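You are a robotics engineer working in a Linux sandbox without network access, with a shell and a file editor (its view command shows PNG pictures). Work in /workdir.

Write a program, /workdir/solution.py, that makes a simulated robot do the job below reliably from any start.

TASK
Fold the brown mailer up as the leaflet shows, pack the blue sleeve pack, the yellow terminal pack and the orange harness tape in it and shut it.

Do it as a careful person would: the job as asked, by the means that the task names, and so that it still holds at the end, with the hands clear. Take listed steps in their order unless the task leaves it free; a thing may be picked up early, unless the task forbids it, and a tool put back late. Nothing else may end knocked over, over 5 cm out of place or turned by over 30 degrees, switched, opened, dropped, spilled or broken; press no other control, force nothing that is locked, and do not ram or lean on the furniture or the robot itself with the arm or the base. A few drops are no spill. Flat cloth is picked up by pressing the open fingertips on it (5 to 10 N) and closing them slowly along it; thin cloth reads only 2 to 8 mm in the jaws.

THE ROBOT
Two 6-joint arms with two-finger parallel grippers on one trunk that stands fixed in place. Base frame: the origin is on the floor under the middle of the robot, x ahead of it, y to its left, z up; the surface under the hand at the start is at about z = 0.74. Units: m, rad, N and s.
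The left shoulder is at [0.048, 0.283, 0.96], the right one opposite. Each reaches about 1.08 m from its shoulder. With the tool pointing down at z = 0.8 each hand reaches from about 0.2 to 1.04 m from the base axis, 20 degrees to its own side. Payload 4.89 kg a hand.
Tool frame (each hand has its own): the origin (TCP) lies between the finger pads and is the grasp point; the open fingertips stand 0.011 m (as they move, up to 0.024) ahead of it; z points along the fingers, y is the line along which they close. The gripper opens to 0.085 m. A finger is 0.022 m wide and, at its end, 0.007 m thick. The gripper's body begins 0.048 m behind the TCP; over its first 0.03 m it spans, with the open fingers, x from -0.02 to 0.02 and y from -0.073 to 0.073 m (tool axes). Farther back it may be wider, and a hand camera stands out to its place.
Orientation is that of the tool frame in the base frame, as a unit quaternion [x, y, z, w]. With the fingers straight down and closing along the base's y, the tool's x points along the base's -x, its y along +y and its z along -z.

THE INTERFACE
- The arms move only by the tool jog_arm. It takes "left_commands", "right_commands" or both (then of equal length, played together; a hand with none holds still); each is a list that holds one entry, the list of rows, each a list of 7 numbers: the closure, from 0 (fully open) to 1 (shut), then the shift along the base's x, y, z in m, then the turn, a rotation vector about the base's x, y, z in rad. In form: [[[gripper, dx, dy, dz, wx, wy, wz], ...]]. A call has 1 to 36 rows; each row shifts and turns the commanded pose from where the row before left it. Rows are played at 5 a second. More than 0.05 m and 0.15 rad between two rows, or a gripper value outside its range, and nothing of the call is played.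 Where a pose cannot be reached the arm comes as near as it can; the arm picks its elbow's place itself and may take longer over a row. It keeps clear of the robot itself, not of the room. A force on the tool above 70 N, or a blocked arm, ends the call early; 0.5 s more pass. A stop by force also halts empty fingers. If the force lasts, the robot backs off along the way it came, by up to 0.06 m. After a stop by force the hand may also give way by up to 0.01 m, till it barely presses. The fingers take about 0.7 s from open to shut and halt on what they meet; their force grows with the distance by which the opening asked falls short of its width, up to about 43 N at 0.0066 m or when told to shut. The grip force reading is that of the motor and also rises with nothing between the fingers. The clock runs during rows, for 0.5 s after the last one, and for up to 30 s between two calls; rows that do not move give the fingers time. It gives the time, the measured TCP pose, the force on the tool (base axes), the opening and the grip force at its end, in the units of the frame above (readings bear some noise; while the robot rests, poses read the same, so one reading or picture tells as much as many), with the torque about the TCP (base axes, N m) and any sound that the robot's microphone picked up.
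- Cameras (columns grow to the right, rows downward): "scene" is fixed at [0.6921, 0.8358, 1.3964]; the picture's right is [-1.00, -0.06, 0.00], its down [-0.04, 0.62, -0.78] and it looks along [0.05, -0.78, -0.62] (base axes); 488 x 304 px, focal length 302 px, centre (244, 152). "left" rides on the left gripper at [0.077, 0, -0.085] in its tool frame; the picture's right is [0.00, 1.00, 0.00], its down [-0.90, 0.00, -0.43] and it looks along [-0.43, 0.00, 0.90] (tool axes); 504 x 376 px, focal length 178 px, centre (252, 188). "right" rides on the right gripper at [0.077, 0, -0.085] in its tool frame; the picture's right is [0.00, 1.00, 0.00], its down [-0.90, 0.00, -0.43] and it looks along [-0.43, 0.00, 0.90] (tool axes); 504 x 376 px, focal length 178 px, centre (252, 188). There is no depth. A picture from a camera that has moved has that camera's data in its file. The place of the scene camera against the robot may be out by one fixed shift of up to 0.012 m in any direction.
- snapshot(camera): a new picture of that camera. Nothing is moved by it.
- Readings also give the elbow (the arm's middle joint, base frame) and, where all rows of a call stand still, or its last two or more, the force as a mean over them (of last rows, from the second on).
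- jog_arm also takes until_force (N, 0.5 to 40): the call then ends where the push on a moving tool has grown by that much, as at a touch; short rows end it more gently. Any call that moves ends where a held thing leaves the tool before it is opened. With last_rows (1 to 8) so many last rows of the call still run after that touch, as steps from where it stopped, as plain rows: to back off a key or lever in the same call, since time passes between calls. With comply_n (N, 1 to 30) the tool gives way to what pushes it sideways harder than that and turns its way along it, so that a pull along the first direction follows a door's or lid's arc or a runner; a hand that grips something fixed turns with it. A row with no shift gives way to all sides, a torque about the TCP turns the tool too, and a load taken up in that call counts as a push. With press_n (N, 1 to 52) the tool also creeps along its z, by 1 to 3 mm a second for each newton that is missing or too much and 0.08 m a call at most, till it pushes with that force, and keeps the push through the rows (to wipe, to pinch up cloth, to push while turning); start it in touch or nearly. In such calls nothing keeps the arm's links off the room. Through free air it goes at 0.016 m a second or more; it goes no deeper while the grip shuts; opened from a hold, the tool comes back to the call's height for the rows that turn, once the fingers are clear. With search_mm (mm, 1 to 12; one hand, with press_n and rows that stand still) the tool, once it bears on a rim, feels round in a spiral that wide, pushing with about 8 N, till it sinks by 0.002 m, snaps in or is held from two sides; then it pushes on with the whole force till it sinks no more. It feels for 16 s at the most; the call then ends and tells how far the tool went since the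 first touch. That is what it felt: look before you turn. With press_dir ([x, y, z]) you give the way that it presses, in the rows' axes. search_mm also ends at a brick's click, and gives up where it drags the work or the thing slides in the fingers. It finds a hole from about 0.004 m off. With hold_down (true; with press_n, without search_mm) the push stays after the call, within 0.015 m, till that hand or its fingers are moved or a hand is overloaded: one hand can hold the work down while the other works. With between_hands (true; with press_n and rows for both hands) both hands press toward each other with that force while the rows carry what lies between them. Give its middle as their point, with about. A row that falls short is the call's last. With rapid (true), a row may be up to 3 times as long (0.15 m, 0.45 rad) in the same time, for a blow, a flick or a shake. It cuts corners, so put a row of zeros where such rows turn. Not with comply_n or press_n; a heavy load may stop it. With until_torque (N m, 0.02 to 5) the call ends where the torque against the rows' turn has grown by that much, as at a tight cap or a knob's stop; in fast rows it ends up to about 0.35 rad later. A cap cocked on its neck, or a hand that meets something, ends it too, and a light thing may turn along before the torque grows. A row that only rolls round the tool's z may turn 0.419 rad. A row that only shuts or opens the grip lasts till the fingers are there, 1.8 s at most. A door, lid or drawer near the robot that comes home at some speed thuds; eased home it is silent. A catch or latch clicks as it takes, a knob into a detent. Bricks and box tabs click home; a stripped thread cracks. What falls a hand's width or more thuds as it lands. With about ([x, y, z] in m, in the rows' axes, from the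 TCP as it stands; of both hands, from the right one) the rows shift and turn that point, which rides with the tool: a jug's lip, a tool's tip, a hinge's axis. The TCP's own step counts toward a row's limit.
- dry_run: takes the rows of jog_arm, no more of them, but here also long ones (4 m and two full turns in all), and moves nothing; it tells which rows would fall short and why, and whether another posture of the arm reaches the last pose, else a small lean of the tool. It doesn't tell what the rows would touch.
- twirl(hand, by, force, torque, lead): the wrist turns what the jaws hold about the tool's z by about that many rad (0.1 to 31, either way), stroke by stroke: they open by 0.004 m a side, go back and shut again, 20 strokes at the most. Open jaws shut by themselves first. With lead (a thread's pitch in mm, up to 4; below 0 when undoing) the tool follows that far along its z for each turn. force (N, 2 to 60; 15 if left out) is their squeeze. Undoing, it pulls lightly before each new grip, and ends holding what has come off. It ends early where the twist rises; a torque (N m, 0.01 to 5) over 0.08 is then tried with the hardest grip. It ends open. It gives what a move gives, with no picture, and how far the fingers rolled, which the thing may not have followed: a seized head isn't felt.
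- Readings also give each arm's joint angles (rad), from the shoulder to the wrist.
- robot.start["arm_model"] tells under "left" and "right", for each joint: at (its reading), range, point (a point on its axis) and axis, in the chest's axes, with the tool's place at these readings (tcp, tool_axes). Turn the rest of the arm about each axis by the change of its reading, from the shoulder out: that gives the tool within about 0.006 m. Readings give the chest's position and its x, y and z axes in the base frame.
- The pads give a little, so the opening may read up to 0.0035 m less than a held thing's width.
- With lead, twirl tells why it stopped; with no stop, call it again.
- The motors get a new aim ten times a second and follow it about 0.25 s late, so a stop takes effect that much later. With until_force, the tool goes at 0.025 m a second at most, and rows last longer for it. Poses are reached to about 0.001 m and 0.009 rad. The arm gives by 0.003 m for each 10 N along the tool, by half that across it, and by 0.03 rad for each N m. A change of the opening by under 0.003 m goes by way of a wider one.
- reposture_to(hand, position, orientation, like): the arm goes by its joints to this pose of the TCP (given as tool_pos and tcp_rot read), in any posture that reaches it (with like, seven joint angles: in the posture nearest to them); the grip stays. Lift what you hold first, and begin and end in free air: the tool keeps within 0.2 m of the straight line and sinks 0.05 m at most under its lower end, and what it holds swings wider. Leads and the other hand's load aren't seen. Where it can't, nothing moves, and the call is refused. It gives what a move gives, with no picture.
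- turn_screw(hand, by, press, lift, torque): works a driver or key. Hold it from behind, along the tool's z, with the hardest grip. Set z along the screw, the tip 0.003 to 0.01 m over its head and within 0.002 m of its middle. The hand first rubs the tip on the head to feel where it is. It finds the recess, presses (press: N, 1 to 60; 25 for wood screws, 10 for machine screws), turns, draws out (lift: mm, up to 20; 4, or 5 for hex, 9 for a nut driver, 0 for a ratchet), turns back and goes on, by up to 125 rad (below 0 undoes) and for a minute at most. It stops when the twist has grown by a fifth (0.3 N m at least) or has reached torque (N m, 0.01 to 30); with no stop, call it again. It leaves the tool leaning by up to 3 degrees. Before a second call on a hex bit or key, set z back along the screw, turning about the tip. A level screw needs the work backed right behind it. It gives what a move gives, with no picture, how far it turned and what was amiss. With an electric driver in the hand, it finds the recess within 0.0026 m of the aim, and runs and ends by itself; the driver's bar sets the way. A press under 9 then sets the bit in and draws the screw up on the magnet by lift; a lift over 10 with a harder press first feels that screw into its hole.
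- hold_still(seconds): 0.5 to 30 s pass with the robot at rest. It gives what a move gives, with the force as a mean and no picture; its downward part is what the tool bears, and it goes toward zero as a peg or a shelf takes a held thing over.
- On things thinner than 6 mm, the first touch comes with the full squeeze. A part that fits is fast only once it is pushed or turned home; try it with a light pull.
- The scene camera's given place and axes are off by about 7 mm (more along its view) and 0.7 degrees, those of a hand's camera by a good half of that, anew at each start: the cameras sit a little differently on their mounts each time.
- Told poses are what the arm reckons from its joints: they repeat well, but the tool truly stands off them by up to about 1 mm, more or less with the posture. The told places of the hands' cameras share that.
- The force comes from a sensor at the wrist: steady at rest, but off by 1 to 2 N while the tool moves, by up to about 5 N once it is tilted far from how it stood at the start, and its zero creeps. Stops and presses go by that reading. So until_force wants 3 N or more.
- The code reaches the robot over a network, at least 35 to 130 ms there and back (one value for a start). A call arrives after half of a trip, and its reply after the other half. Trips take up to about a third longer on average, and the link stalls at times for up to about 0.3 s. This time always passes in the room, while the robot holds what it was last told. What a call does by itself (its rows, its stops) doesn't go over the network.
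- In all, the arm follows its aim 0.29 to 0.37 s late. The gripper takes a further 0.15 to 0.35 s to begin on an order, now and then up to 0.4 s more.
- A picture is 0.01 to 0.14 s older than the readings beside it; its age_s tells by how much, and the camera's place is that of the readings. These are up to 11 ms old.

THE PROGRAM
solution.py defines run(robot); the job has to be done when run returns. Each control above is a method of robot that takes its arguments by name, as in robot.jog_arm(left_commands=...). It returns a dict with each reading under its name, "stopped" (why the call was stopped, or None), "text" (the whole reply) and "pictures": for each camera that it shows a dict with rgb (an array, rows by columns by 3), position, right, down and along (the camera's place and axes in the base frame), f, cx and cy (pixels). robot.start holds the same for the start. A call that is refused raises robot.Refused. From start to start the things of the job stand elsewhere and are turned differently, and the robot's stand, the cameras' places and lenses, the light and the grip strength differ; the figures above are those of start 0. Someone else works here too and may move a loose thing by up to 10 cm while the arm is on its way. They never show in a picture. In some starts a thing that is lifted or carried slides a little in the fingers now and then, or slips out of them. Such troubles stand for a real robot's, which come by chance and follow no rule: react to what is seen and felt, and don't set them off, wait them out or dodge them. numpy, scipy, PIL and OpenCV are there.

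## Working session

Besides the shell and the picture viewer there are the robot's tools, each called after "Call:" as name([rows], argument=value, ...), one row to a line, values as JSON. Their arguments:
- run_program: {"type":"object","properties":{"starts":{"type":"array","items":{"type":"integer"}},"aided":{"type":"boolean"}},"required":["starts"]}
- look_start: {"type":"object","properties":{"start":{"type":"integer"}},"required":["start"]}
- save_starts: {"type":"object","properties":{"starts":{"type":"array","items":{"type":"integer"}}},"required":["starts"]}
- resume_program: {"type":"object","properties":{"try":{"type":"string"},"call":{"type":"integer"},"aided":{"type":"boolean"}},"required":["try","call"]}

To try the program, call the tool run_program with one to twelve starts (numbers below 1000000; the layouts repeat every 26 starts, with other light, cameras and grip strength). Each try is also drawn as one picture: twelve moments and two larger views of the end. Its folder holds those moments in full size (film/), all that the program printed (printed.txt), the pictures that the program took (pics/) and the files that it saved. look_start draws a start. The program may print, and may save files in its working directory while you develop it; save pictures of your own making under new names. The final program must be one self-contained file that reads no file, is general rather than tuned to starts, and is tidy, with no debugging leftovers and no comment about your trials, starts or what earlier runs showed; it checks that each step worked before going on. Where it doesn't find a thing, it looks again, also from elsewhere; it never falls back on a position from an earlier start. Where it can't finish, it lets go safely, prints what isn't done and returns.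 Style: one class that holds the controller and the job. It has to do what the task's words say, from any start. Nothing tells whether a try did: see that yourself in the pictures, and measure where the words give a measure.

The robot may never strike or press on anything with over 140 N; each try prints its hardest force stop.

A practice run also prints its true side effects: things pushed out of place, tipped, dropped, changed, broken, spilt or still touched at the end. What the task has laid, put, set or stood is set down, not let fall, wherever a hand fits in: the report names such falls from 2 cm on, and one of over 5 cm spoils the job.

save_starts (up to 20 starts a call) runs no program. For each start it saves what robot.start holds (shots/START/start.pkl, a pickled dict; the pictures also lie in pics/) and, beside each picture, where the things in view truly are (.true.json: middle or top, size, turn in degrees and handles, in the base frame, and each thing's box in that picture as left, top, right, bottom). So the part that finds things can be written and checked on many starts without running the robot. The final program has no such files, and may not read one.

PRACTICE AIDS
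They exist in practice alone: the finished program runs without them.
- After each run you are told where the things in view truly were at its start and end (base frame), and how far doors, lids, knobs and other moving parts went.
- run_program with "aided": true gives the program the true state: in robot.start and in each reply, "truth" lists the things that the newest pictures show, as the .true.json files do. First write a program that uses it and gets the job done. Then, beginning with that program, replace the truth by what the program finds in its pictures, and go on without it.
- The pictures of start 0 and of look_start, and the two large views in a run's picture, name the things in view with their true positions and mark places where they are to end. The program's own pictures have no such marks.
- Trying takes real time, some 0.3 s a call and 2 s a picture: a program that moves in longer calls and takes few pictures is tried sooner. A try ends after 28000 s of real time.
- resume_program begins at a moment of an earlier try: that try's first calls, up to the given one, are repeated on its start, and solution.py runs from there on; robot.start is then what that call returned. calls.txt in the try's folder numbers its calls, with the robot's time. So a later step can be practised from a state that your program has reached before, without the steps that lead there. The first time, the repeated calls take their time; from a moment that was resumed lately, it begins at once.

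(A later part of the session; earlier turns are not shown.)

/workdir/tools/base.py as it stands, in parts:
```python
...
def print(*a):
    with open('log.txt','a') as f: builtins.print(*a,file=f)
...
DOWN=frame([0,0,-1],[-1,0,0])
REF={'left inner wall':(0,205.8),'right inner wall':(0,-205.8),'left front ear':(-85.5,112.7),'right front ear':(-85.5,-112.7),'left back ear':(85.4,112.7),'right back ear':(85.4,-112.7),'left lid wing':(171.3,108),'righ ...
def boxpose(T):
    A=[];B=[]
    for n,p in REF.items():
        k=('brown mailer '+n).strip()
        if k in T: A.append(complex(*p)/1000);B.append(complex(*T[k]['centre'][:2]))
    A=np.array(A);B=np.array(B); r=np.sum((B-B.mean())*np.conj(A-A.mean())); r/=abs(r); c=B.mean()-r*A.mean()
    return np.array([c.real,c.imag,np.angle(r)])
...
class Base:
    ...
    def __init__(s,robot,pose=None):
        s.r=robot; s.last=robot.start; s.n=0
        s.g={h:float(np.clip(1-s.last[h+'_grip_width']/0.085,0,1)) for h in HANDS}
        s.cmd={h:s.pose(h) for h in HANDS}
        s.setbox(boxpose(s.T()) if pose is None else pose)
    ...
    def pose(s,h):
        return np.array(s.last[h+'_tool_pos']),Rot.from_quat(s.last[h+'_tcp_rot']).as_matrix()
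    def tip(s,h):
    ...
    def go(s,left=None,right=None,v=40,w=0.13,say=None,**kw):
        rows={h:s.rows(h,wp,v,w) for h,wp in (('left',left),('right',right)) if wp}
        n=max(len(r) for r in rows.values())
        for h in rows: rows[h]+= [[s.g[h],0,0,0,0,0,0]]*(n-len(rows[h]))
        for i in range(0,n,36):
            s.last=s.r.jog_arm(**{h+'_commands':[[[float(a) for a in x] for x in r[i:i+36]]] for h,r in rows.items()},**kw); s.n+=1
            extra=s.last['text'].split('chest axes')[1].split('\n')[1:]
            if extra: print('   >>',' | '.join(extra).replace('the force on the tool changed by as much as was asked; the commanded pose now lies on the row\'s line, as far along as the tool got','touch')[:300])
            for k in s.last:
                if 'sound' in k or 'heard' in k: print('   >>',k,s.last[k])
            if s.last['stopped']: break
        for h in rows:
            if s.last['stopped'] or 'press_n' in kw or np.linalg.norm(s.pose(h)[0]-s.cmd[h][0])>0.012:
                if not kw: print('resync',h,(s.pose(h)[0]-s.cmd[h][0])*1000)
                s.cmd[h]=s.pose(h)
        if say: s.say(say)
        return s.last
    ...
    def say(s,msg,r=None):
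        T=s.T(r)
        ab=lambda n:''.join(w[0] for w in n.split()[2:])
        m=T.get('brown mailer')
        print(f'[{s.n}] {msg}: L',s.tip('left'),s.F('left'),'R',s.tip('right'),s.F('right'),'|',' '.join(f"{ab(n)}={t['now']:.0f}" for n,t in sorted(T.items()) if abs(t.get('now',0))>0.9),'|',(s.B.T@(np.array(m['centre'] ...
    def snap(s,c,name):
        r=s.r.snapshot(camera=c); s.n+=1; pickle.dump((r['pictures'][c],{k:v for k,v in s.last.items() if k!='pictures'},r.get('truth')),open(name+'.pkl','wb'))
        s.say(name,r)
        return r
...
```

View /workdir/v/a.png

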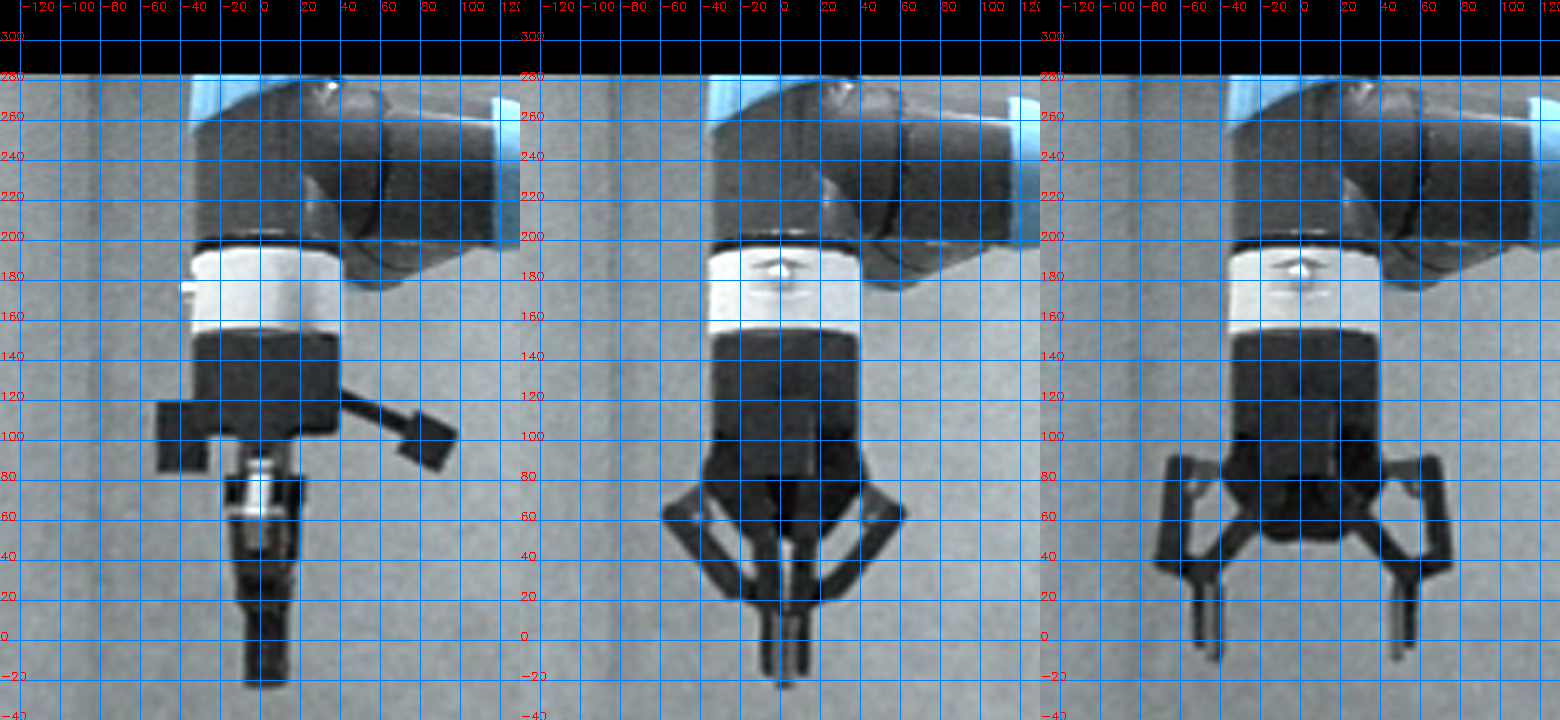

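View /workdir/v/b.png

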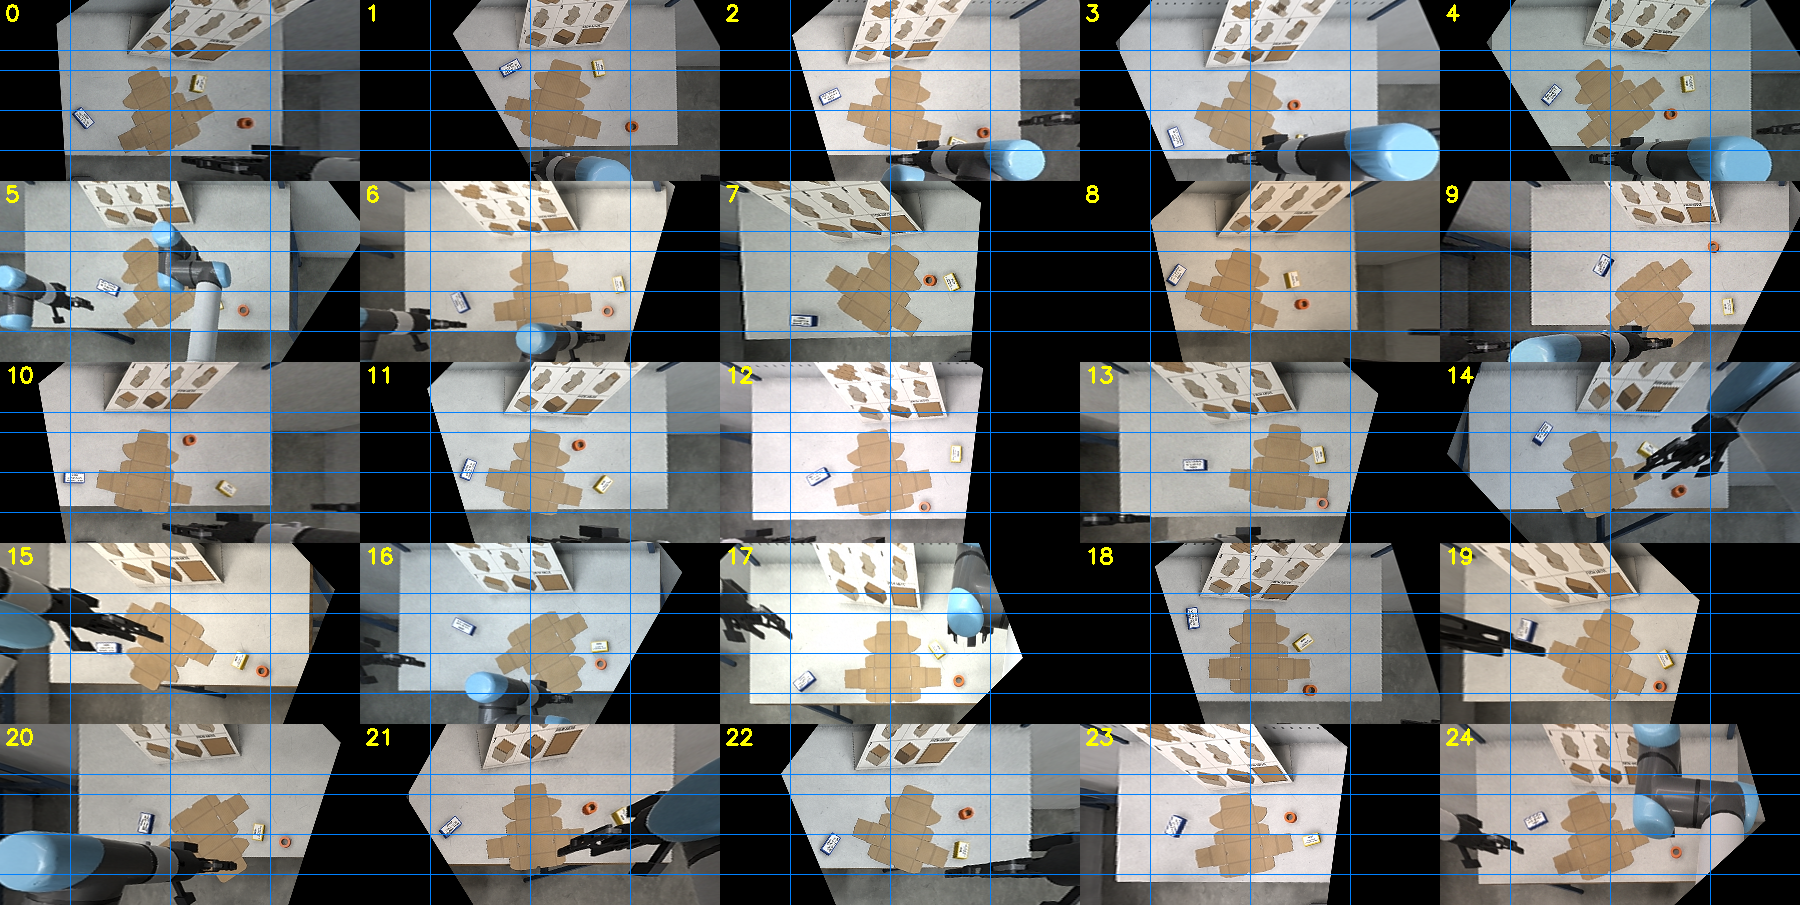

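```bash
cd /workdir; cat > tools/mock.py <<'E'
"""Rough local stand-in for the robot and the mailer, for drafting moves."""
import numpy as np, mujoco, cv2, pickle
from scipy.spatial.transform import Rotation as Rot
from scipy.spatial import ConvexHull
rad=np.radians
H=('left','right')
def mir(P): return [(x,-y) for x,y in P]
def sym(P): return P+mir(P)
EAR=[(54.5,90),(54.5,135.5),(104,135.5),(120,110),(120,90)]
WING=[(126,82),(127,92),(131,103),(138,114),(150,127),(168,141),(193,141),(215,82)]
PAN={'front wall':(None,(-51.5,0),(0,1,0),sym([(-51.5,90),(-122,90)]),180),
 'back wall':(None,(51.5,0),(0,-1,0),sym([(51.5,90),(122.3,90)]),180),
 'lid':('back wall',(122.3,0),(0,-1,0),sym([(122.3,82),(221.9,82)]),164),
 'tuck flap':('lid',(221.9,0),(0,-1,0),sym([(221.9,77),(268,77),(280,71),(286,58)]),154)}
for n,s in (('left',1),('right',-1)):
    f=(lambda P:P) if s>0 else mir
    PAN[n+' front ear']=('front wall',(-88,90*s),(s,0,0),f([(-x,y) for x,y in EAR]),66)
    PAN[n+' back ear']=('back wall',(88,90*s),(s,0,0),f(EAR),66)
    PAN[n+' lid wing']=('lid',(170,82*s),(s,0,0),f(WING),89)
    PAN[n+' outer wall']=(None,(0,93.2*s),(s,0,0),f([(-52,93.2),(52,93.2),(52,164.4),(-52,164.4)]),104)
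    PAN[n+' wall top']=(n+' outer wall',(0,164.4*s),(s,0,0),f([(-48.5,164.4),(48.5,164.4),(48.5,171.2),(-48.5,171.2)]),50)
    PAN[n+' inner wall']=(n+' wall top',(0,171.2*s),(s,0,0),f([(-48.5,171.2),(48.5,171.2),(45,239.5),(-45,239.5)]),50)
def v(*a): return ' '.join('%.5f'%(x/1000) for x in a)
def xml(box,edge,items):
    A=''
    def kids(par,o):
        nonlocal A; out=''
        for n,(p,piv,ax,P,L) in PAN.items():
            if p!=par: continue
            A+=f'<mesh name="{n}" vertex="{" ".join(v(x-piv[0],y-piv[1],z) for x,y in P for z in (-1.5,1.5))}"/>'
            hi=100 if ('top' in n or 'inner' in n) else 178
            out+=f'<body name="{n}" pos="{v(piv[0]-o[0],piv[1]-o[1],0)}"><joint name="{n}" axis="{ax[0]} {ax[1]} {ax[2]}" range="-120 {hi}" damping="{0.00004*L}" armature="0.00004" frictionloss="{0.018*L/180}" solimpfriction="0.99 0.999 0.001"/><geom name="{n}" class="c" type="mesh" mesh="{n}"/>{kids(n,piv)}</body>'
        return out
    B=f'<body name="floor" pos="{box[0]} {box[1]} 0.7415" euler="0 0 {np.degrees(box[2])}"><freejoint/><geom name="floor" class="c" type="box" size="{v(51.5,93.2,1.5)}"/>{kids(None,(0,0))}</body>'
    G=E=X=''
    for h in H:
        F=''
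        for k,e in (('a',0),('b',180)):
            F+=f'''<body euler="0 0 {e}" gravcomp="1"><body pos="{v(0,13.2,-77.5)}" gravcomp="1"><joint name="{h}{k}1" axis="1 0 0" armature="0.002" damping="0.1"/><geom name="{h} link{k}" class="g{h}" type="box" pos="{v(0,18.5,22)}" euler="-40.06 0 0" size="{v(19,5,31)}"/>
            <body pos="{v(0,37,44)}" gravcomp="1"><joint name="{h}{k}2" axis="-1 0 0" armature="0.002"/><geom name="{h} pad{k}" class="g{h}" type="box" pos="{v(0,-3.9,25.8)}" size="{v(11,3.75,18.75)}"/><geom name="{h} foll{k}" class="g{h}" type="box" pos="{v(0,1.5,14)}" size="{v(7,3,22)}"/><geom name="{h} heel{k}" class="g{h}" type="box" pos="{v(0,9,-3.2)}" euler="-20 0 0" size="{v(13.5,15,5.5)}"/></body></body>
            <body pos="{v(0,30.6,-83.5)}" gravcomp="1"><joint name="{h}{k}3" axis="1 0 0" armature="0.002"/><geom size="0.004" contype="0" conaffinity="0"/><body pos="{v(0,31.5,-4.1)}" gravcomp="1"><geom name="{h} knuckle{k}" class="g{h}" type="box" pos="{v(0,3,23.8)}" euler="-7.3 0 0" size="{v(13.5,5.5,29)}"/></body></body></body>'''
            for j in '123':
                if k+j!='a1': E+=f'<joint joint1="{h}{k}{j}" joint2="{h}a1" solref="0.003 1" solimp="0.99 0.999 0.001"/>'
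        G+=f'''<body name="{h}" gravcomp="1"><freejoint name="{h}"/><inertial pos="0 0 0" mass="1" diaginertia="0.004 0.004 0.004"/>{F}
        <geom name="{h} palm" class="g{h}" type="box" pos="{v(0,0,-78)}" size="{v(20,30,25)}"/><geom name="{h} body" class="g{h}" type="cylinder" pos="{v(0,0,-195)}" size="{v(39,95)}"/>
        <geom name="{h} plug" class="g{h}" type="box" pos="{v(-40,0,-102)}" size="{v(14,15,18)}"/><geom name="{h} cam" class="g{h}" type="box" pos="{v(83,0,-98)}" euler="0 -25.5 0" size="{v(12,15,12)}"/><geom name="{h} stalk" class="g{h}" type="box" pos="{v(55,0,-114)}" euler="0 -25.5 0" size="{v(20,5,4)}"/></body>'''
        X+=f'<position name="{h}" joint="{h}a1" kp="80" forcerange="-4.5 4.5"/>'
    I=''
    for i,(p,sz) in enumerate(items): I+=f'<body pos="{box[0]+p[0]/1000} {box[1]+p[1]/1000} {0.74+p[2]/1000}"><freejoint/><geom name="item{i}" type="box" size="{v(*sz)}" mass="0.025" rgba="0.2 0.3 0.9 1" friction="0.45"/></body>'
    return f'''<mujoco><option timestep="0.001" integrator="implicitfast" cone="elliptic" impratio="10"/>
    <default><geom solref="0.003 1" solimp="0.95 0.99 0.001" contype="1" conaffinity="7" friction="0.45"/><default class="c"><geom density="170" rgba="0.72 0.55 0.35 1"/></default>
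    <default class="gleft"><geom contype="2" conaffinity="5" priority="1" friction="0.56" rgba="0.3 0.3 0.35 1" density="500"/></default><default class="gright"><geom contype="4" conaffinity="3" priority="1" friction="0.56" rgba="0.3 0.4 0.3 1" density="500"/></default></default>
    <asset>{A}</asset><worldbody><geom name="table" type="box" pos="{edge+0.3} 0 0.7275" size="0.3 0.6 0.0125" rgba="0.85 0.85 0.85 1"/>{B}{G}{I}</worldbody><equality>{E}</equality><actuator>{X}</actuator></mujoco>'''
class Arm:
    def __init__(s,m):
        k=[0,1,3,4,5,6]; s.at=np.array(m['at'])[k]; s.pt=np.array(m['point'])[k]+[0,0,0.96]; s.ax=np.array(m['axis'])[k]; s.rng=np.array(m['range'])[k]
        s.tcp=np.array(m['tcp'])+[0,0,0.96]; s.R=np.array(m['tool_axes']).T; s.q=s.at.copy()
    def fk(s,q):
        R=np.eye(3);t=np.zeros(3);P=[];A=[]; Qs=Rot.from_rotvec(s.ax*(q-s.at)[:,None]).as_matrix()
        for i in range(6):
            P.append(R@s.pt[i]+t);A.append(R@s.ax[i]); t=t+R@(s.pt[i]-Qs[i]@s.pt[i]); R=R@Qs[i]
        return R@s.tcp+t,R@s.R,np.array(P),np.array(A)
    def ik(s,p,R):
        q=s.q
        for i in range(30):
            a,Q,P,A=s.fk(q); e=np.r_[p-a,0.3*Rot.from_matrix(R@Q.T).as_rotvec()]
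            J=np.vstack([np.cross(A,a-P).T,0.3*A.T])
            if np.linalg.norm(e)<2e-4: break
            q=np.clip(q+np.linalg.solve(J.T@J+1e-5*np.eye(6),J.T@e).clip(-.3,.3),s.rng[:,0],s.rng[:,1])
        s.step=np.abs(q-s.q).max(); s.q=q; s.err=np.linalg.norm(e); s.sv=np.linalg.svd(J)[1][-1]
        seg=[(P[1],P[2]+P[1]-P[0],.06),(P[2],P[3],.05),(P[3]+(P[3]-P[4])*.1,P[4],.045),(P[4]+(P[4]-P[5])*.2,P[5],.045),(P[5]-Q[:,2]*.02,a-Q[:,2]*.12,.042)]
        s.sph=np.array([[*(x+(y-x)*t),r] for x,y,r in seg for t in np.linspace(0,1,8)]+[[*(a+Q@o),r] for o,r in (([.083,0,-.098],.02),([0,.05,-.06],.02),([0,-.05,-.06],.02),([0,0,-.03],.025))])
class Mock:
    class Refused(Exception): pass
    def __init__(s,box=(0.62,0,0),edge=0.59,items=(),stiff=1.0):
        s.m=m=mujoco.MjModel.from_xml_string(xml(box,edge,items)); s.d=d=mujoco.MjData(m); s.edge=edge; s.stiff=stiff
        st=pickle.load(open('/workdir/shots/0/start.pkl','rb')); s.arm={h:Arm(st['arm_model'][h]) for h in H}
        s.cmd={h:[np.array(st[h+'_tool_pos']),Rot.from_quat(st[h+'_tcp_rot']).as_matrix(),0.] for h in H}
        s.bid={h:m.body(h).id for h in H}; s.dof={h:m.joint(h).dofadr[0] for h in H}
        for h in H: s.place(h,*s.cmd[h][:2])
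        s.j=np.array([m.joint(n).id for n in PAN]); s.qa=m.jnt_qposadr[s.j]; s.L=np.array([p[4] for p in PAN.values()])/180; s.qmax=np.full(len(PAN),8.)
        s.F={h:np.zeros(3) for h in H}; s.lock=set(); s.touch={}; s.kin={}; s.frames=[]; s.rec=None; s.hold={}; s.t=0
        s.crease(); mujoco.mj_forward(m,d); s.start=s.reply(None); s.start['arm_model']=st['arm_model']
    def place(s,h,p,R):
        a=s.m.joint(h).qposadr[0]; s.d.qpos[a:a+3]=p; s.d.qpos[a+3:a+7]=np.roll(Rot.from_matrix(R).as_quat(),1)
    def preset(s,**kw):
        for i,n in enumerate(PAN):
            k=''.join(w[0] for w in n.split())
            if k in kw: s.d.qpos[s.qa[i]]=rad(kw[k][0]); s.qmax[i]=kw[k][1]
        s.crease(); mujoco.mj_forward(s.m,s.d); s.start.update(s.reply(None))
    def crease(s):
        q=np.degrees(s.d.qpos[s.qa]); s.qmax=np.maximum(s.qmax,q)
        q0=np.interp(s.qmax,[8,27,58,88,126,147,180],[0,9,24,38,60,73,92]); M=np.interp(s.qmax,[8,25,58,88,105],[.2,.27,.22,.17,.145])*s.L*s.stiff
        k=M/rad(s.qmax-q0); names=list(PAN)
        for n in H:
            i=[names.index(n+x) for x in (' outer wall',' wall top',' inner wall')]
            if n not in s.lock and abs(q[i[0]]-90)<4 and q[i].sum()>267: s.lock.add(n)
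            if n in s.lock: q0[i]=90; k[i]=3
        if 'walls' in s.lock: q0[:2]=90; k[:2]=5
        s.m.qpos_spring[s.qa]=rad(q0); s.m.jnt_stiffness[s.j]=k
    def steps(s,aim,n):
        d=s.d; e=np.zeros(3); w=np.zeros(3)
        Q={h:np.roll(Rot.from_matrix(aim[h][1]).as_quat(),1) for h in H}
        for i in range(n):
            for h in H:
                b=s.bid[h]; a=s.dof[h]; R=d.xmat[b].reshape(3,3); x=aim[h][0]+aim[h][3]*(i+1-n)/n-d.xpos[b]
                f=5000*x-2000*R[:,2]*(R[:,2]@x)-120*(d.qvel[a:a+3]-aim[h][3]/(n*.002))
                mujoco.mju_subQuat(e,Q[h],d.xquat[b])
                d.xfrc_applied[b,:3]=f; d.xfrc_applied[b,3:]=R@(33*e-0.7*d.qvel[a+3:a+6]); s.F[h]+=0.03*(-f-s.F[h])
            mujoco.mj_step(s.m,d,2)
        for i,h in enumerate(H): d.ctrl[i]+=np.clip(0.699-np.arcsin((37-42.7*aim[h][2]-(3 if aim[h][2]>.999 else 0))/57.5)-d.ctrl[i],-.025,.025)
        s.crease(); s.t+=n*.002
    def note(s):
        f=np.zeros(6)
        for i,c in enumerate(s.d.contact):
            a,b=sorted([s.m.geom(c.geom1).name,s.m.geom(c.geom2).name]); mujoco.mj_contactForce(s.m,s.d,i,f)
            grip=max(s.m.geom_contype[c.geom1],s.m.geom_contype[c.geom2])>1
            if f[0]>0.1 and (grip or ('table' not in (a,b) and 'floor' not in (a,b))): s.touch[a+'/'+b]=max(s.touch.get(a+'/'+b,0),f[0])
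        def lo(k,x): s.kin[k]=min(s.kin.get(k,1e9),x)
        for h in H:
            A=s.arm[h]; A.ik(*s.cmd[h][:2]); lo(h[0]+'sv',A.sv*1000); lo(h[0]+'lim',np.degrees(np.abs(A.rng-A.q[:,None]).min())); lo(h[0]+'z',1000*(A.sph[8:32,2]-A.sph[8:32,3]).min()-740)
            if A.err>1e-3: lo(h+' UNREACHED',-A.err*1000)
        a,b=s.arm['left'].sph,s.arm['right'].sph
        lo('gap',1000*(np.linalg.norm(a[:,None,:3]-b[None,:,:3],axis=2)-a[:,None,3]-b[None,:,3]).min())
        if s.rec and s.t>=s.rec[0]: s.shot('%.1f'%s.t); s.rec[0]=s.t+s.rec[1]
    def jog_arm(s,left_commands=None,right_commands=None,until_force=None,press_n=None,press_dir=None,hold_down=False):
        C={h:np.array(c[0]) for h,c in zip(H,(left_commands,right_commands)) if c}; n=len(next(iter(C.values()))); stop=None
        for c in C.values(): assert len(c)==n<=36 and np.linalg.norm(c[:,1:4],axis=1).max()<=.05 and np.linalg.norm(c[:,4:],axis=1).max()<=.15 and 0<=c[:,0].min() and c[:,0].max()<=1
        F0={h:s.F[h].copy() for h in H}
        for i in range(n+2):
            k=10
            if until_force and i<n: k=max(10,int(max(np.linalg.norm(c[i,1:4]) for c in C.values())/.0005))
            for j in range(k):
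                aim={}
                for h in H:
                    c=s.cmd[h]; dp=np.zeros(3)
                    if h in C and i<n and not stop:
                        r=C[h][i]; dp=r[1:4]/k; c[1]=Rot.from_rotvec(r[4:]/k).as_matrix()@c[1]; c[2]=r[0]
                        if press_n:
                            u=np.array(press_dir,float) if press_dir is not None else c[1][:,2]; dp=dp+u*np.clip(press_n+s.F[h]@u,-15,15)*.002*.02
                        if until_force and np.linalg.norm(dp)>0 and np.linalg.norm(s.F[h]-F0[h])>until_force: stop='stopped (%s hand): touch'%h
                    c[0]=c[0]+dp; aim[h]=c+[dp]
                s.steps(aim,10)
            s.note()
            if stop: break
        return s.reply(stop)
    def hold_still(s,seconds): return s.jog_arm(left_commands=[[[s.cmd['left'][2],0,0,0,0,0,0]]])
    def reply(s,stop):
        d=s.d; r={'stopped':stop,'text':'chest axes','t':s.t,'pictures':{},'chest position':[0,0,.96],'chest axes':np.eye(3).tolist()}
        for h in H:
            b=s.bid[h]; r[h+'_tool_pos']=d.xpos[b].copy(); r[h+'_tcp_rot']=np.roll(d.xquat[b],-1); r[h+'_force']=s.F[h].copy(); r[h+'_joint angles']=np.insert(s.arm[h].q,2,0)
            r[h+'_grip_width']=max(0,(57.5*np.sin(0.699-d.joint(h+'a1').qpos[0])+5.55)*.002)
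        f=d.body('floor'); R=f.xmat.reshape(3,3)
        r['truth']=[{'name':'brown mailer','centre':f.xpos.copy(),'yaw':round(np.degrees(np.arctan2(R[1,0],R[0,0]))-90,1),'tilt':round(np.degrees(np.arccos(min(1,R[2,2]))))}]+[{'name':'brown mailer '+n,'now':np.degrees(d.qpos[a]),'pivot':d.body(n).xpos.copy(),'centre':d.body(n).xipos.copy()} for n,a in zip(PAN,s.qa)]
        return r
    def report(s):
        o='      '+' '.join(f'{k}={x:.0f}' for k,x in s.kin.items() if x<{'sv':60,'lim':15,'z':40,'ap':40}.get(k[1:],0))+' | '+', '.join(f'{k.replace("left","L").replace("right","R")} {x:.0f}' for k,x in s.touch.items()); s.kin={}; s.touch={}; return o
    views=[(200,25)]
    def shot(s,label):
        s.frames.append(np.vstack([s.draw(az,el,label) for az,el in s.views]))
    def draw(s,az,el,label,W=390,Hh=300,sc=850):
        m,d=s.m,s.d; e=np.array([np.cos(rad(az))*np.cos(rad(el)),np.sin(rad(az))*np.cos(rad(el)),np.sin(rad(el))]); r=np.cross([0,0,1],e); r/=np.linalg.norm(r); V=np.array([r,np.cross(r,e),e])
        c=np.array([*d.body('floor').xpos[:2],0.85]); im=np.full((Hh,W,3),255,np.uint8); Z=np.full((Hh,W),-1e9); yy,xx=np.mgrid[:Hh,:W]
        for g in range(m.ngeom):
            t=m.geom_type[g]; z=m.geom_size[g]
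            if t==6: P=np.array([[a,b,k] for a in(-1,1) for b in(-1,1) for k in(-1,1)])*z
            elif t==5: P=np.array([[z[0]*np.cos(a),z[0]*np.sin(a),k*z[1]] for a in np.arange(12)*np.pi/6 for k in(-1,1)])
            elif t==7: i=m.geom_dataid[g]; P=m.mesh_vert[m.mesh_vertadr[i]:][:m.mesh_vertnum[i]]
            else: continue
            P=(P@d.geom_xmat[g].reshape(3,3).T+d.geom_xpos[g]-c)@V.T*sc+[W/2,Hh/2,0]; hull=ConvexHull(P)
            for tri,q in zip(hull.simplices,hull.equations):
                if q[2]<0.02: continue
                k=np.zeros((Hh,W),np.uint8); cv2.fillConvexPoly(k,np.round(P[tri,:2]).astype(np.int32),1); y,x=np.nonzero(k)
                dz=np.clip(-(q[0]*x+q[1]*y+q[3])/q[2],P[tri,2].min(),P[tri,2].max()); ok=dz>Z[y,x]; Z[y[ok],x[ok]]=dz[ok]
                im[y[ok],x[ok]]=np.clip(m.geom_rgba[g][2::-1]*255*(0.75+0.45*(q[:3]@[0.45,-0.6,0.65]))*(0.92+0.06*(g%3)),0,255)
        im[(np.abs(cv2.Laplacian(Z.clip(-999),-1))>6)]=0
        cv2.putText(im,label,(3,14),0,0.5,(0,0,255)); return im
    def save(s,f,cols=5):
        F=s.frames+[s.frames[0]*0]*(-len(s.frames)%cols); cv2.imwrite(f,np.vstack([np.hstack(F[i:i+cols]) for i in range(0,len(F),cols)]))
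E
cat > core.py <<'E'
"""Folds a roll-end mailer, packs three things in it and shuts it.

Lengths are in mm and angles in degrees. The mailer's frame has its origin on the table under
the middle of the floor panel, x toward the lid, y to the left and z up.
"""
from collections import namedtuple

import cv2
import numpy as np
from scipy.spatial.transform import Rotation

LEFT, RIGHT = 1, -1
NAME = {LEFT: "left", RIGHT: "right"}
OPEN = 85.0

Pose = namedtuple("Pose", "tip axes gap")  # middle of the fingertips, tool axes, opening


class Failed(Exception):
    """A step did not work and could not be mended."""


def sin(a):
    return np.sin(np.radians(a))


def cos(a):
    return np.cos(np.radians(a))


def turn(axis, angle):
    return Rotation.from_rotvec(np.radians(angle) * np.asarray(axis, float)).as_matrix()


def yawed(angle):
    return turn((0, 0, 1), angle)


def tool_axes(lean=0.0, toward=0.0, roll=0.0):
    """Fingers down, rolled about the vertical, then the wrist leant toward a compass angle."""
    return turn((-sin(toward), cos(toward), 0), lean) @ yawed(roll) @ np.diag([-1.0, 1.0, -1.0])


def tip_length(gap):
    """How far the fingertips stand ahead of the TCP: the fingers swing on 57.5 mm links."""
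    return np.sqrt(57.5 ** 2 - (gap / 2 - 5.6) ** 2) - 33.0


class MailerPacker:
    def __init__(self, robot):
        self.robot = robot
        self.reading = robot.start
        self.table_z = 740.0
        self.box = np.zeros(3)
        self.aim = {hand: self.measured(hand) for hand in NAME}
        self.pressing = set()

    # ---------------------------------------------------------------- moving

    def measured(self, hand):
        name = NAME[hand]
        axes = Rotation.from_quat(self.reading[name + "_tcp_rot"]).as_matrix()
        gap = float(np.clip(1000 * self.reading[name + "_grip_width"], 0, OPEN))
        tcp = 1000 * np.array(self.reading[name + "_tool_pos"])
        return Pose(tcp + axes[:, 2] * tip_length(gap), axes, gap)

    def force(self, hand):
        return np.array(self.reading[NAME[hand] + "_force"])

    def resync(self, hand):
        """Takes the measured pose as the one that the next rows start from."""
        now, gap = self.measured(hand), self.aim[hand].gap
        tip = now.tip + now.axes[:, 2] * (tip_length(gap) - tip_length(now.gap))
        self.aim[hand] = Pose(tip, now.axes, gap)

    @staticmethod
    def row(a, b):
        shift = b.tip - b.axes[:, 2] * tip_length(b.gap) - a.tip + a.axes[:, 2] * tip_length(a.gap)
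        spin = Rotation.from_matrix(b.axes @ a.axes.T).as_rotvec()
        return [float(v) for v in (np.clip(1 - b.gap / OPEN, 0, 1), *(shift / 1000), *spin)]

    @staticmethod
    def between(a, b, part):
        spin = Rotation.from_matrix(b.axes @ a.axes.T).as_rotvec()
        axes = Rotation.from_rotvec(spin * part).as_matrix() @ a.axes
        return Pose(a.tip + (b.tip - a.tip) * part, axes, a.gap + (b.gap - a.gap) * part)

    def move(self, paths, step=35.0, **options):
        """Leads hands through their poses, leg by leg together; True if a touch stopped them."""
        legs = max(len(path) for path in paths.values())
        track = {hand: [self.aim[hand]] for hand in paths}
        for leg in range(legs):
            ends = {hand: (track[hand][-1], path[min(leg, len(path) - 1)]) for hand, path in paths.items()}
            count = 1
            for a, b in ends.values():
                spin = Rotation.from_matrix(b.axes @ a.axes.T).magnitude()
                need = max(np.linalg.norm(b.tip - a.tip) / step, spin / 0.14, abs(b.gap - a.gap) / 22)
                count = max(count, int(np.ceil(need)))
            for hand, (a, b) in ends.items():
                track[hand] += [self.between(a, b, (i + 1) / count) for i in range(count)]
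        rows = {hand: [self.row(a, b) for a, b in zip(poses, poses[1:])] for hand, poses in track.items()}
        total = len(next(iter(rows.values())))
        for first in range(0, total, 36):
            commands = {NAME[hand] + "_commands": [rows[hand][first:first + 36]] for hand in rows}
            self.reading = self.robot.jog_arm(**commands, **options)
            stopped = bool(self.reading["stopped"])
            astray = False
            for hand in rows:
                self.aim[hand] = track[hand][min(first + 36, total)]
                wanted = self.aim[hand].tip
                if stopped or "press_n" in options or np.linalg.norm(self.measured(hand).tip - wanted) > 20:
                    self.resync(hand)
                    astray |= np.linalg.norm(self.aim[hand].tip - wanted) > 20
            if stopped and "until_force" in options:
                return True
            if stopped or (astray and "press_n" not in options):
                raise Failed("an arm was stopped on its way (%s)" % (self.reading["stopped"] or "out of reach"))
        return False

    def world(self, x, y, z):
        return yawed(self.box[2]) @ (x, y, z) + (self.box[0], self.box[1], self.table_z)

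    def local(self, point):
        return yawed(-self.box[2]) @ (point - self.world(0, 0, 0))

    def at(self, hand, x, y, z, lean=0.0, toward=90.0, roll=0.0, gap=0.0):
        """A pose in the mailer's frame, given for the left hand and mirrored for the right."""
        axes = yawed(self.box[2]) @ tool_axes(lean, hand * toward, hand * roll)
        return Pose(self.world(x, hand * y, z), axes, gap)

    def shifted(self, hand, x=0.0, y=0.0, z=0.0):
        return self.aim[hand]._replace(tip=self.aim[hand].tip + yawed(self.box[2]) @ (x, hand * y, z))

    def wait(self, seconds):
        self.reading = self.robot.hold_still(seconds=seconds)

    def aside(self, hand):
        return self.at(hand, -40, 250, 170, 20)

    def hold(self, hand, x, y, lean=25.0, toward=90.0, roll=-90.0, newtons=25):
        """Pins the card to the table with the shut fingertips."""
        z = 3 + 11 * sin(lean)
        self.move({hand: [self.at(hand, x, y, z + 30, lean, toward, roll), self.at(hand, x, y, z + 5, lean, toward, roll)]})
        self.move({hand: [self.at(hand, x, y, z + 1, lean, toward, roll)] * 7}, press_n=newtons, press_dir=[0, 0, -1], hold_down=True)
        self.pressing.add(hand)
        self.note("hold")

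    def unhold(self, hand):
        self.move({hand: [self.shifted(hand, z=35)]}, step=12)
        self.resync(hand)
        self.pressing.discard(hand)

    def note(self, what):
        pass

    # ---------------------------------------------------------------- folding

    def behind_lid(self, hand, angle, y=57.0):
        """Fingertips under the edge of the tuck flap, with the back wall raised by this angle."""
        off = 9 + 21 * max(cos(angle), 0) + 3 * max(-cos(angle), 0)
        x = 51.5 + 192 * cos(angle) + off * sin(angle)
        z = 1.5 + 192 * sin(angle) - off * cos(angle)
        return self.at(hand, x, y, max(z, 12), 60, 105, -75)

    def raise_back_wall(self):
        a, b = RIGHT, LEFT
        ready = self.behind_lid(b, 0, 100)
        self.move({a: [self.at(a, -105, 35, 100, 10), self.at(a, -105, 35, 12, 10)],
                   b: [ready._replace(tip=ready.tip + (0, 60, 80)), ready._replace(tip=ready.tip + (0, 60, 10))]})
        self.move({a: [self.at(a, -105, 35, -10, 10)]}, step=5)
        self.note("seesaw")
        self.move({b: [ready, self.behind_lid(b, 0)]}, step=15)
        self.note("under")
        self.move({a: [self.at(a, -105, 35, 15, 10)]}, step=6)
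        self.move({a: [self.at(a, -60, 35, 50, 25, 110, -70)]})
        self.hold(a, -8, 10, 25, 120, -60)
        self.relocate()
        self.move({b: [self.behind_lid(b, angle) for angle in range(10, 96, 5)]}, step=18)
        self.note("95")
        self.move({b: [self.behind_lid(b, angle) for angle in range(85, 24, -10)]})
        self.unhold(a)
        self.hold(a, 5, 158, 50)
        self.move({b: [self.behind_lid(b, angle) for angle in (*range(35, 136, 5), 138)]}, step=18)
        self.wait(3)
        self.note("138")
        self.move({b: [self.behind_lid(b, angle) for angle in range(130, 54, -5)] + [self.behind_lid(b, 55, 200)]}, step=25)
        self.unhold(a)
        self.note("back done")

    def raise_front_wall(self):
        a, b = RIGHT, LEFT
        def push(x, z):
            return self.at(b, x, 28, z, 50, 165, -15)
        self.move({a: [self.at(a, 15, 25, 60, 25, 90, -90)], b: [self.at(b, -40, 200, 150, 40, 130, -40), push(-150, 80), push(-150, -14)]})
        self.hold(a, 18, 25)
        self.relocate()
        self.move({b: [push(-125, -14), push(-115, -7), push(-108, 12), push(-84, 31), push(-22, 32)]}, step=7)
        self.wait(3)
        self.note("133")
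        self.move({b: [push(-100, 33)]}, step=8)
        self.note("front done")

    def fold_ears(self, b):
        """Sweeps a fingertip round the crease of each ear on one side, low down by the floor."""
        def sweep(end, angle, radius=33.0, z=None):
            off = 12.0
            x = 54 - radius * sin(angle) + off * cos(angle)
            y = 90 + radius * cos(angle) + off * sin(angle)
            toward = 90 + end * np.interp(angle, (0, 90, 140), (-25, 0, 55))
            return self.at(b, end * x, y, z or 22, np.interp(angle, (0, 90, 140), (42, 30, 25)), toward, toward - 180)
        self.move({b: [self.at(b, -110, 170, 60, 40, 110, -70), sweep(-1, -35, 60), sweep(-1, -30)]})
        self.move({b: [sweep(-1, angle) for angle in range(-20, 141, 10)]}, step=8)
        self.wait(1)
        self.note("front ear")
        self.move({b: [sweep(-1, 110, 36), sweep(-1, 80, 40), sweep(-1, 40, 60), sweep(1, 10, 80), sweep(1, -30, 70), sweep(1, -30)]}, step=15)
        self.note("behind")
        self.move({b: [sweep(1, angle) for angle in range(-20, 141, 10)]}, step=8)
        self.wait(1)
        self.note("back ear")
        self.move({b: [sweep(1, 110, 36), sweep(1, 80, 40), sweep(1, 40, 70)]}, step=15)
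        self.note("ears done")

    def raise_side(self, b):
        def under(angle, x):
            off = 9 + 17 * max(cos(angle), 0) ** 2
            return self.at(b, x, 93.2 + 52 * cos(angle) + off * sin(angle), 1.5 + 52 * sin(angle) - off * cos(angle) - 12 * sin(angle), 52, 160, -20)
        self.move({b: [self.at(b, -90, 160, 60, 52, 160, -20), under(-3, -90), under(-3, -45)]}, step=25)
        self.note("under side")
        self.move({b: [under(angle, np.interp(angle, (35, 60), (-45, -32))) for angle in range(3, 94, 6)]}, step=8)
        self.note("side up")
        self.move({b: [under(70, -32), under(50, -36), under(35, -45), under(35, -100)]}, step=15)
        self.note("side released")

    def roll_side(self, b):
        def straddle(y, z, lean, gap):
            """The inner finger's tip at y, z."""
            return self.at(b, -8, y + gap / 2 * cos(lean), z - gap / 2 * sin(lean), lean, 90, 0, gap)
        def backed(z, lean, gap, y=96.0):
            """The outer finger's tip against the outer wall."""
            return self.at(b, -8, y - gap / 2 * cos(lean), z + gap / 2 * sin(lean), lean, 90, 0, gap)
        start = straddle(225, 70, 35, 54)
        self.move({b: [self.at(b, -100, 260, 70, 35, 110, 0, 54), self.at(b, -8, 270, 60, 35, 90, 0, 54), start]})
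        self.note("outside")
        rise = [straddle(102 + 122 * cos(a), 122 * sin(a), 35, 54) for a in range(40, 91, 5)]
        over = [straddle(93 + 50 * cos(a) + 9 * sin(a), 73 + 50 * sin(a) - 3 * cos(a), 35 - (a - 90) / 9, 54) for a in range(100, 181, 10)]
        self.move({b: rise}, step=12)
        self.note("risen")
        self.move({b: over}, step=10)
        self.note("over")
        self.move({b: [backed(50, 12, 50), backed(44, 0, 44), backed(36, 0, 34), backed(32, 0, 24), backed(32, 0, 16)]}, step=3)
        self.note("down")
        self.move({b: [backed(32, 0, 0, 90)] * 4})
        self.note("squeezed")
        self.move({b: [backed(32, 0, 30, 105)] * 2 + [backed(110, 0, 30, 105)]})
        self.note("side done")

    def fold_side(self, b):
        self.fold_ears(b)
        self.relocate()
        self.raise_side(b)
        self.roll_side(b)
E
cat > tools/dev.py <<'E'


import pickle, builtins
np.set_printoptions(precision=1, suppress=True, linewidth=200)
LOCAL = False
def log(*a):
    if LOCAL: builtins.print(*a)
    else:
        with open('log.txt', 'a') as f: builtins.print(*a, file=f)
PIV = {'': ('centre', 0, 0), ' left outer wall': ('pivot', 0, 93.2), ' right outer wall': ('pivot', 0, -93.2), ' front wall': ('pivot', -51.5, 0), ' back wall': ('pivot', 51.5, 0)}
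def things(r):
    t = r.get('truth') or []
    return {a['name']: a for a in (t['things'] if isinstance(t, dict) else t)}
def truebox(r):
    T = things(r); A = []; B = []
    if 'brown mailer' not in T: return None
    for n, (k, x, y) in PIV.items():
        if 'brown mailer' + n in T: A.append(complex(x, y)); B.append(1000 * complex(*T['brown mailer' + n][k][:2]))
    A = np.array(A); B = np.array(B); r = np.sum((B - B.mean()) * np.conj(A - A.mean())) + 4000 * np.exp(1j * np.radians(T['brown mailer']['yaw'] + 90)); r /= abs(r); c = B.mean() - r * A.mean()
    return np.array([c.real, c.imag, np.degrees(np.angle(r))])
class Spy:
    def __init__(s, r): s.r = r; s.n = 0; s.start = r.start; s.Refused = r.Refused; s.last = r.start; s.read = r.start
    def __getattr__(s, k):
        def call(**kw):
            s.n += 1; r = getattr(s.r, k)(**kw); s.last = r
            if 'chest axes' in r['text']:
                s.read = r
                extra = r['text'].split('chest axes')[1].split('\n')[1:]
                if extra: log('   >> %d' % s.n, ' | '.join(extra).replace("the force on the tool changed by as much as was asked; the commanded pose now lies on the row's line, as far along as the tool got", 'touch')[:300])
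            for key in r:
                if key not in s.start and not key.startswith(('left', 'right', 'taken', 'truth')): log('   >> %d' % s.n, key, r[key])
            if k == 'snapshot':
                pickle.dump((r['pictures'][kw['camera']], {a: b for a, b in s.read.items() if a not in ('pictures', 'truth')}, r.get('truth')), open('p%03d_%s.pkl' % (s.n, kw['camera']), 'wb'))
            return r
        return call
class Dev(MailerPacker):
    snaps = {}
    def __init__(s, robot):
        s.raw = robot
        super().__init__(Spy(robot))
    def note(s, what):
        if not LOCAL:
            for c in s.snaps.get(what, ()): s.robot.snapshot(camera=c)
        T = things(s.robot.last); m = T.get('brown mailer'); tb = truebox(s.robot.last)
        ab = lambda n: ''.join(w[0] for w in n.split()[2:])
        f = lambda v: ','.join('%.0f' % x for x in v)
        log(f'[{s.robot.n}] {what}:', *[f'{NAME[h][0].upper()}({f(s.local(s.measured(h).tip))} g{s.measured(h).gap:.1f} F{f(s.force(h))})' for h in NAME],
            ' '.join(f"{ab(n)}={t['now']:.0f}" for n, t in sorted(T.items()) if abs(t.get('now', 0)) > 1.5), '| d', '%.1f,%.1f,%.1f' % tuple(tb - s.box) if m else '', 't%d' % m['tilt'] if m and m['tilt'] else '')
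        if LOCAL: log(s.raw.report()); s.raw.shot(what)
class Aided(Dev):
    def relocate(s, *a, **k):
        s.box = truebox(s.robot.last)
E
cat > tools/loc.py <<'E'
import sys,time; sys.path.insert(0,'/workdir/tools')
from mock import Mock
exec(open('/workdir/core.py').read()+open('/workdir/tools/dev.py').read()); LOCAL=True
E
cat > t1.py <<'E'
exec(open('/workdir/tools/loc.py').read())
r=Mock(); j=Aided(r); j.relocate(); t=time.time()
try:
    j.raise_back_wall(); j.raise_front_wall(); j.fold_side(LEFT)
except Failed as e: print(e)
r.save('v/a.png'); print(time.time()-t,r.t)
E
python3 t1.py
```

```text
[2] seesaw: L(244,160,22 g0.0 F0,-1,3) R(-105,-35,-10 g0.0 F-0,0,1)  | d -0.8,-0.0,-0.0 t11
       | L cam/table 4, front wall/R padb 1
[3] under: L(243,61,15 g0.0 F1,7,16) R(-105,-35,-10 g0.0 F-1,-0,1) bw=-2 fw=-2 | d -12.8,-13.9,-5.7 t11
       | front wall/R padb 2, L cam/table 18, L knuckleb/L lid wing 1
[7] hold: L(243,61,15 g0.0 F1,7,16) R(-8,-10,7 g0.0 F2,3,25)  | d -12.3,-14.1,-5.7 
       | L cam/table 11, front wall/R padb 1, floor/R pada 6, floor/R padb 6
[8] 95: L(44,57,194 g0.0 F-0,0,-0) R(3,3,7 g0.0 F0,0,24)  | d -0.1,-0.2,0.0 
       | L cam/table 16, floor/R pada 6, floor/R padb 6
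[12] hold: L(237,57,57 g0.0 F0,0,-0) R(5,-159,11 g0.0 F0,2,25)  | d -0.9,-0.6,0.3 
       | floor/R pada 6, floor/R padb 6, R pada/R wall top 7, R padb/R wall top 7
[14] 138: L(-84,57,138 g0.0 F-0,0,-0) R(5,-159,11 g0.0 F-0,0,25)  | d -2.7,-0.5,0.9 
       | R pada/R wall top 8, R padb/R wall top 8
[16] back done: L(179,200,147 g0.0 F0,0,-0) R(5,-158,40 g0.0 F0,0,0)  | d -3.9,-0.4,1.2 
       | R pada/R wall top 7, R padb/R wall top 8
[19] hold: L(-150,28,-14 g0.0 F-0,-0,-0) R(18,-25,7 g0.0 F0,3,25)  | d -3.9,-0.5,1.2 
      lz=32 | floor/R pada 6, floor/R padb 6
[21] 133: L(-26,29,34 g0.0 F-12,5,5) R(24,-27,7 g0.0 F15,-5,24) fw=111 | d 13.9,-2.7,-9.8 
      lz=32 | floor/R pada 10, floor/R padb 11, front wall/L pada 12, front wall/R knucklea 12, front wall/L padb 6
[22] front done: L(-100,28,33 g0.0 F-0,0,-0) R(22,-26,7 g0.0 F4,-3,24) fw=56 | d 13.6,-2.6,-9.9 
       | floor/R pada 8, floor/R padb 7, front wall/L pada 3
[25] front ear: L(-22,75,28 g0.0 F1,11,20) R(22,-28,7 g0.0 F8,-12,22) fw=118 | d 9.5,-15.6,-12.9 
       | floor/R pada 9, floor/R padb 10, L folla/L front ear 10, front wall/R knucklea 17, L front ear/L outer wall 33, L front ear/L knucklea 6, L front ear/L heela 35, front wall/L heela 16
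[26] behind: L(81,113,22 g0.0 F-0,-0,0) R(21,-26,7 g0.0 F1,-2,24) fw=59 | d 8.6,-14.0,-13.7 
       | floor/R pada 8, floor/R padb 9, front wall/R knucklea 16, L front ear/L outer wall 8, L front ear/L heela 19, L front ear/L knucklea 12, L front ear/L pada 5, L folla/L front ear 5
[28] back ear: L(24,72,22 g0.0 F0,-0,0) R(21,-26,7 g0.0 F0,-0,24) fw=56 | d 8.5,-13.9,-13.7 
       | floor/R pada 6, floor/R padb 6
[29] ears done: L(18,151,22 g0.0 F0,0,-0) R(21,-26,7 g0.0 F0,-0,24) fw=56 | d 8.5,-13.9,-13.7 
       | floor/R pada 6, floor/R padb 6
an arm was stopped on its way (out of reach)
32.42526626586914 80.40000000000114
```

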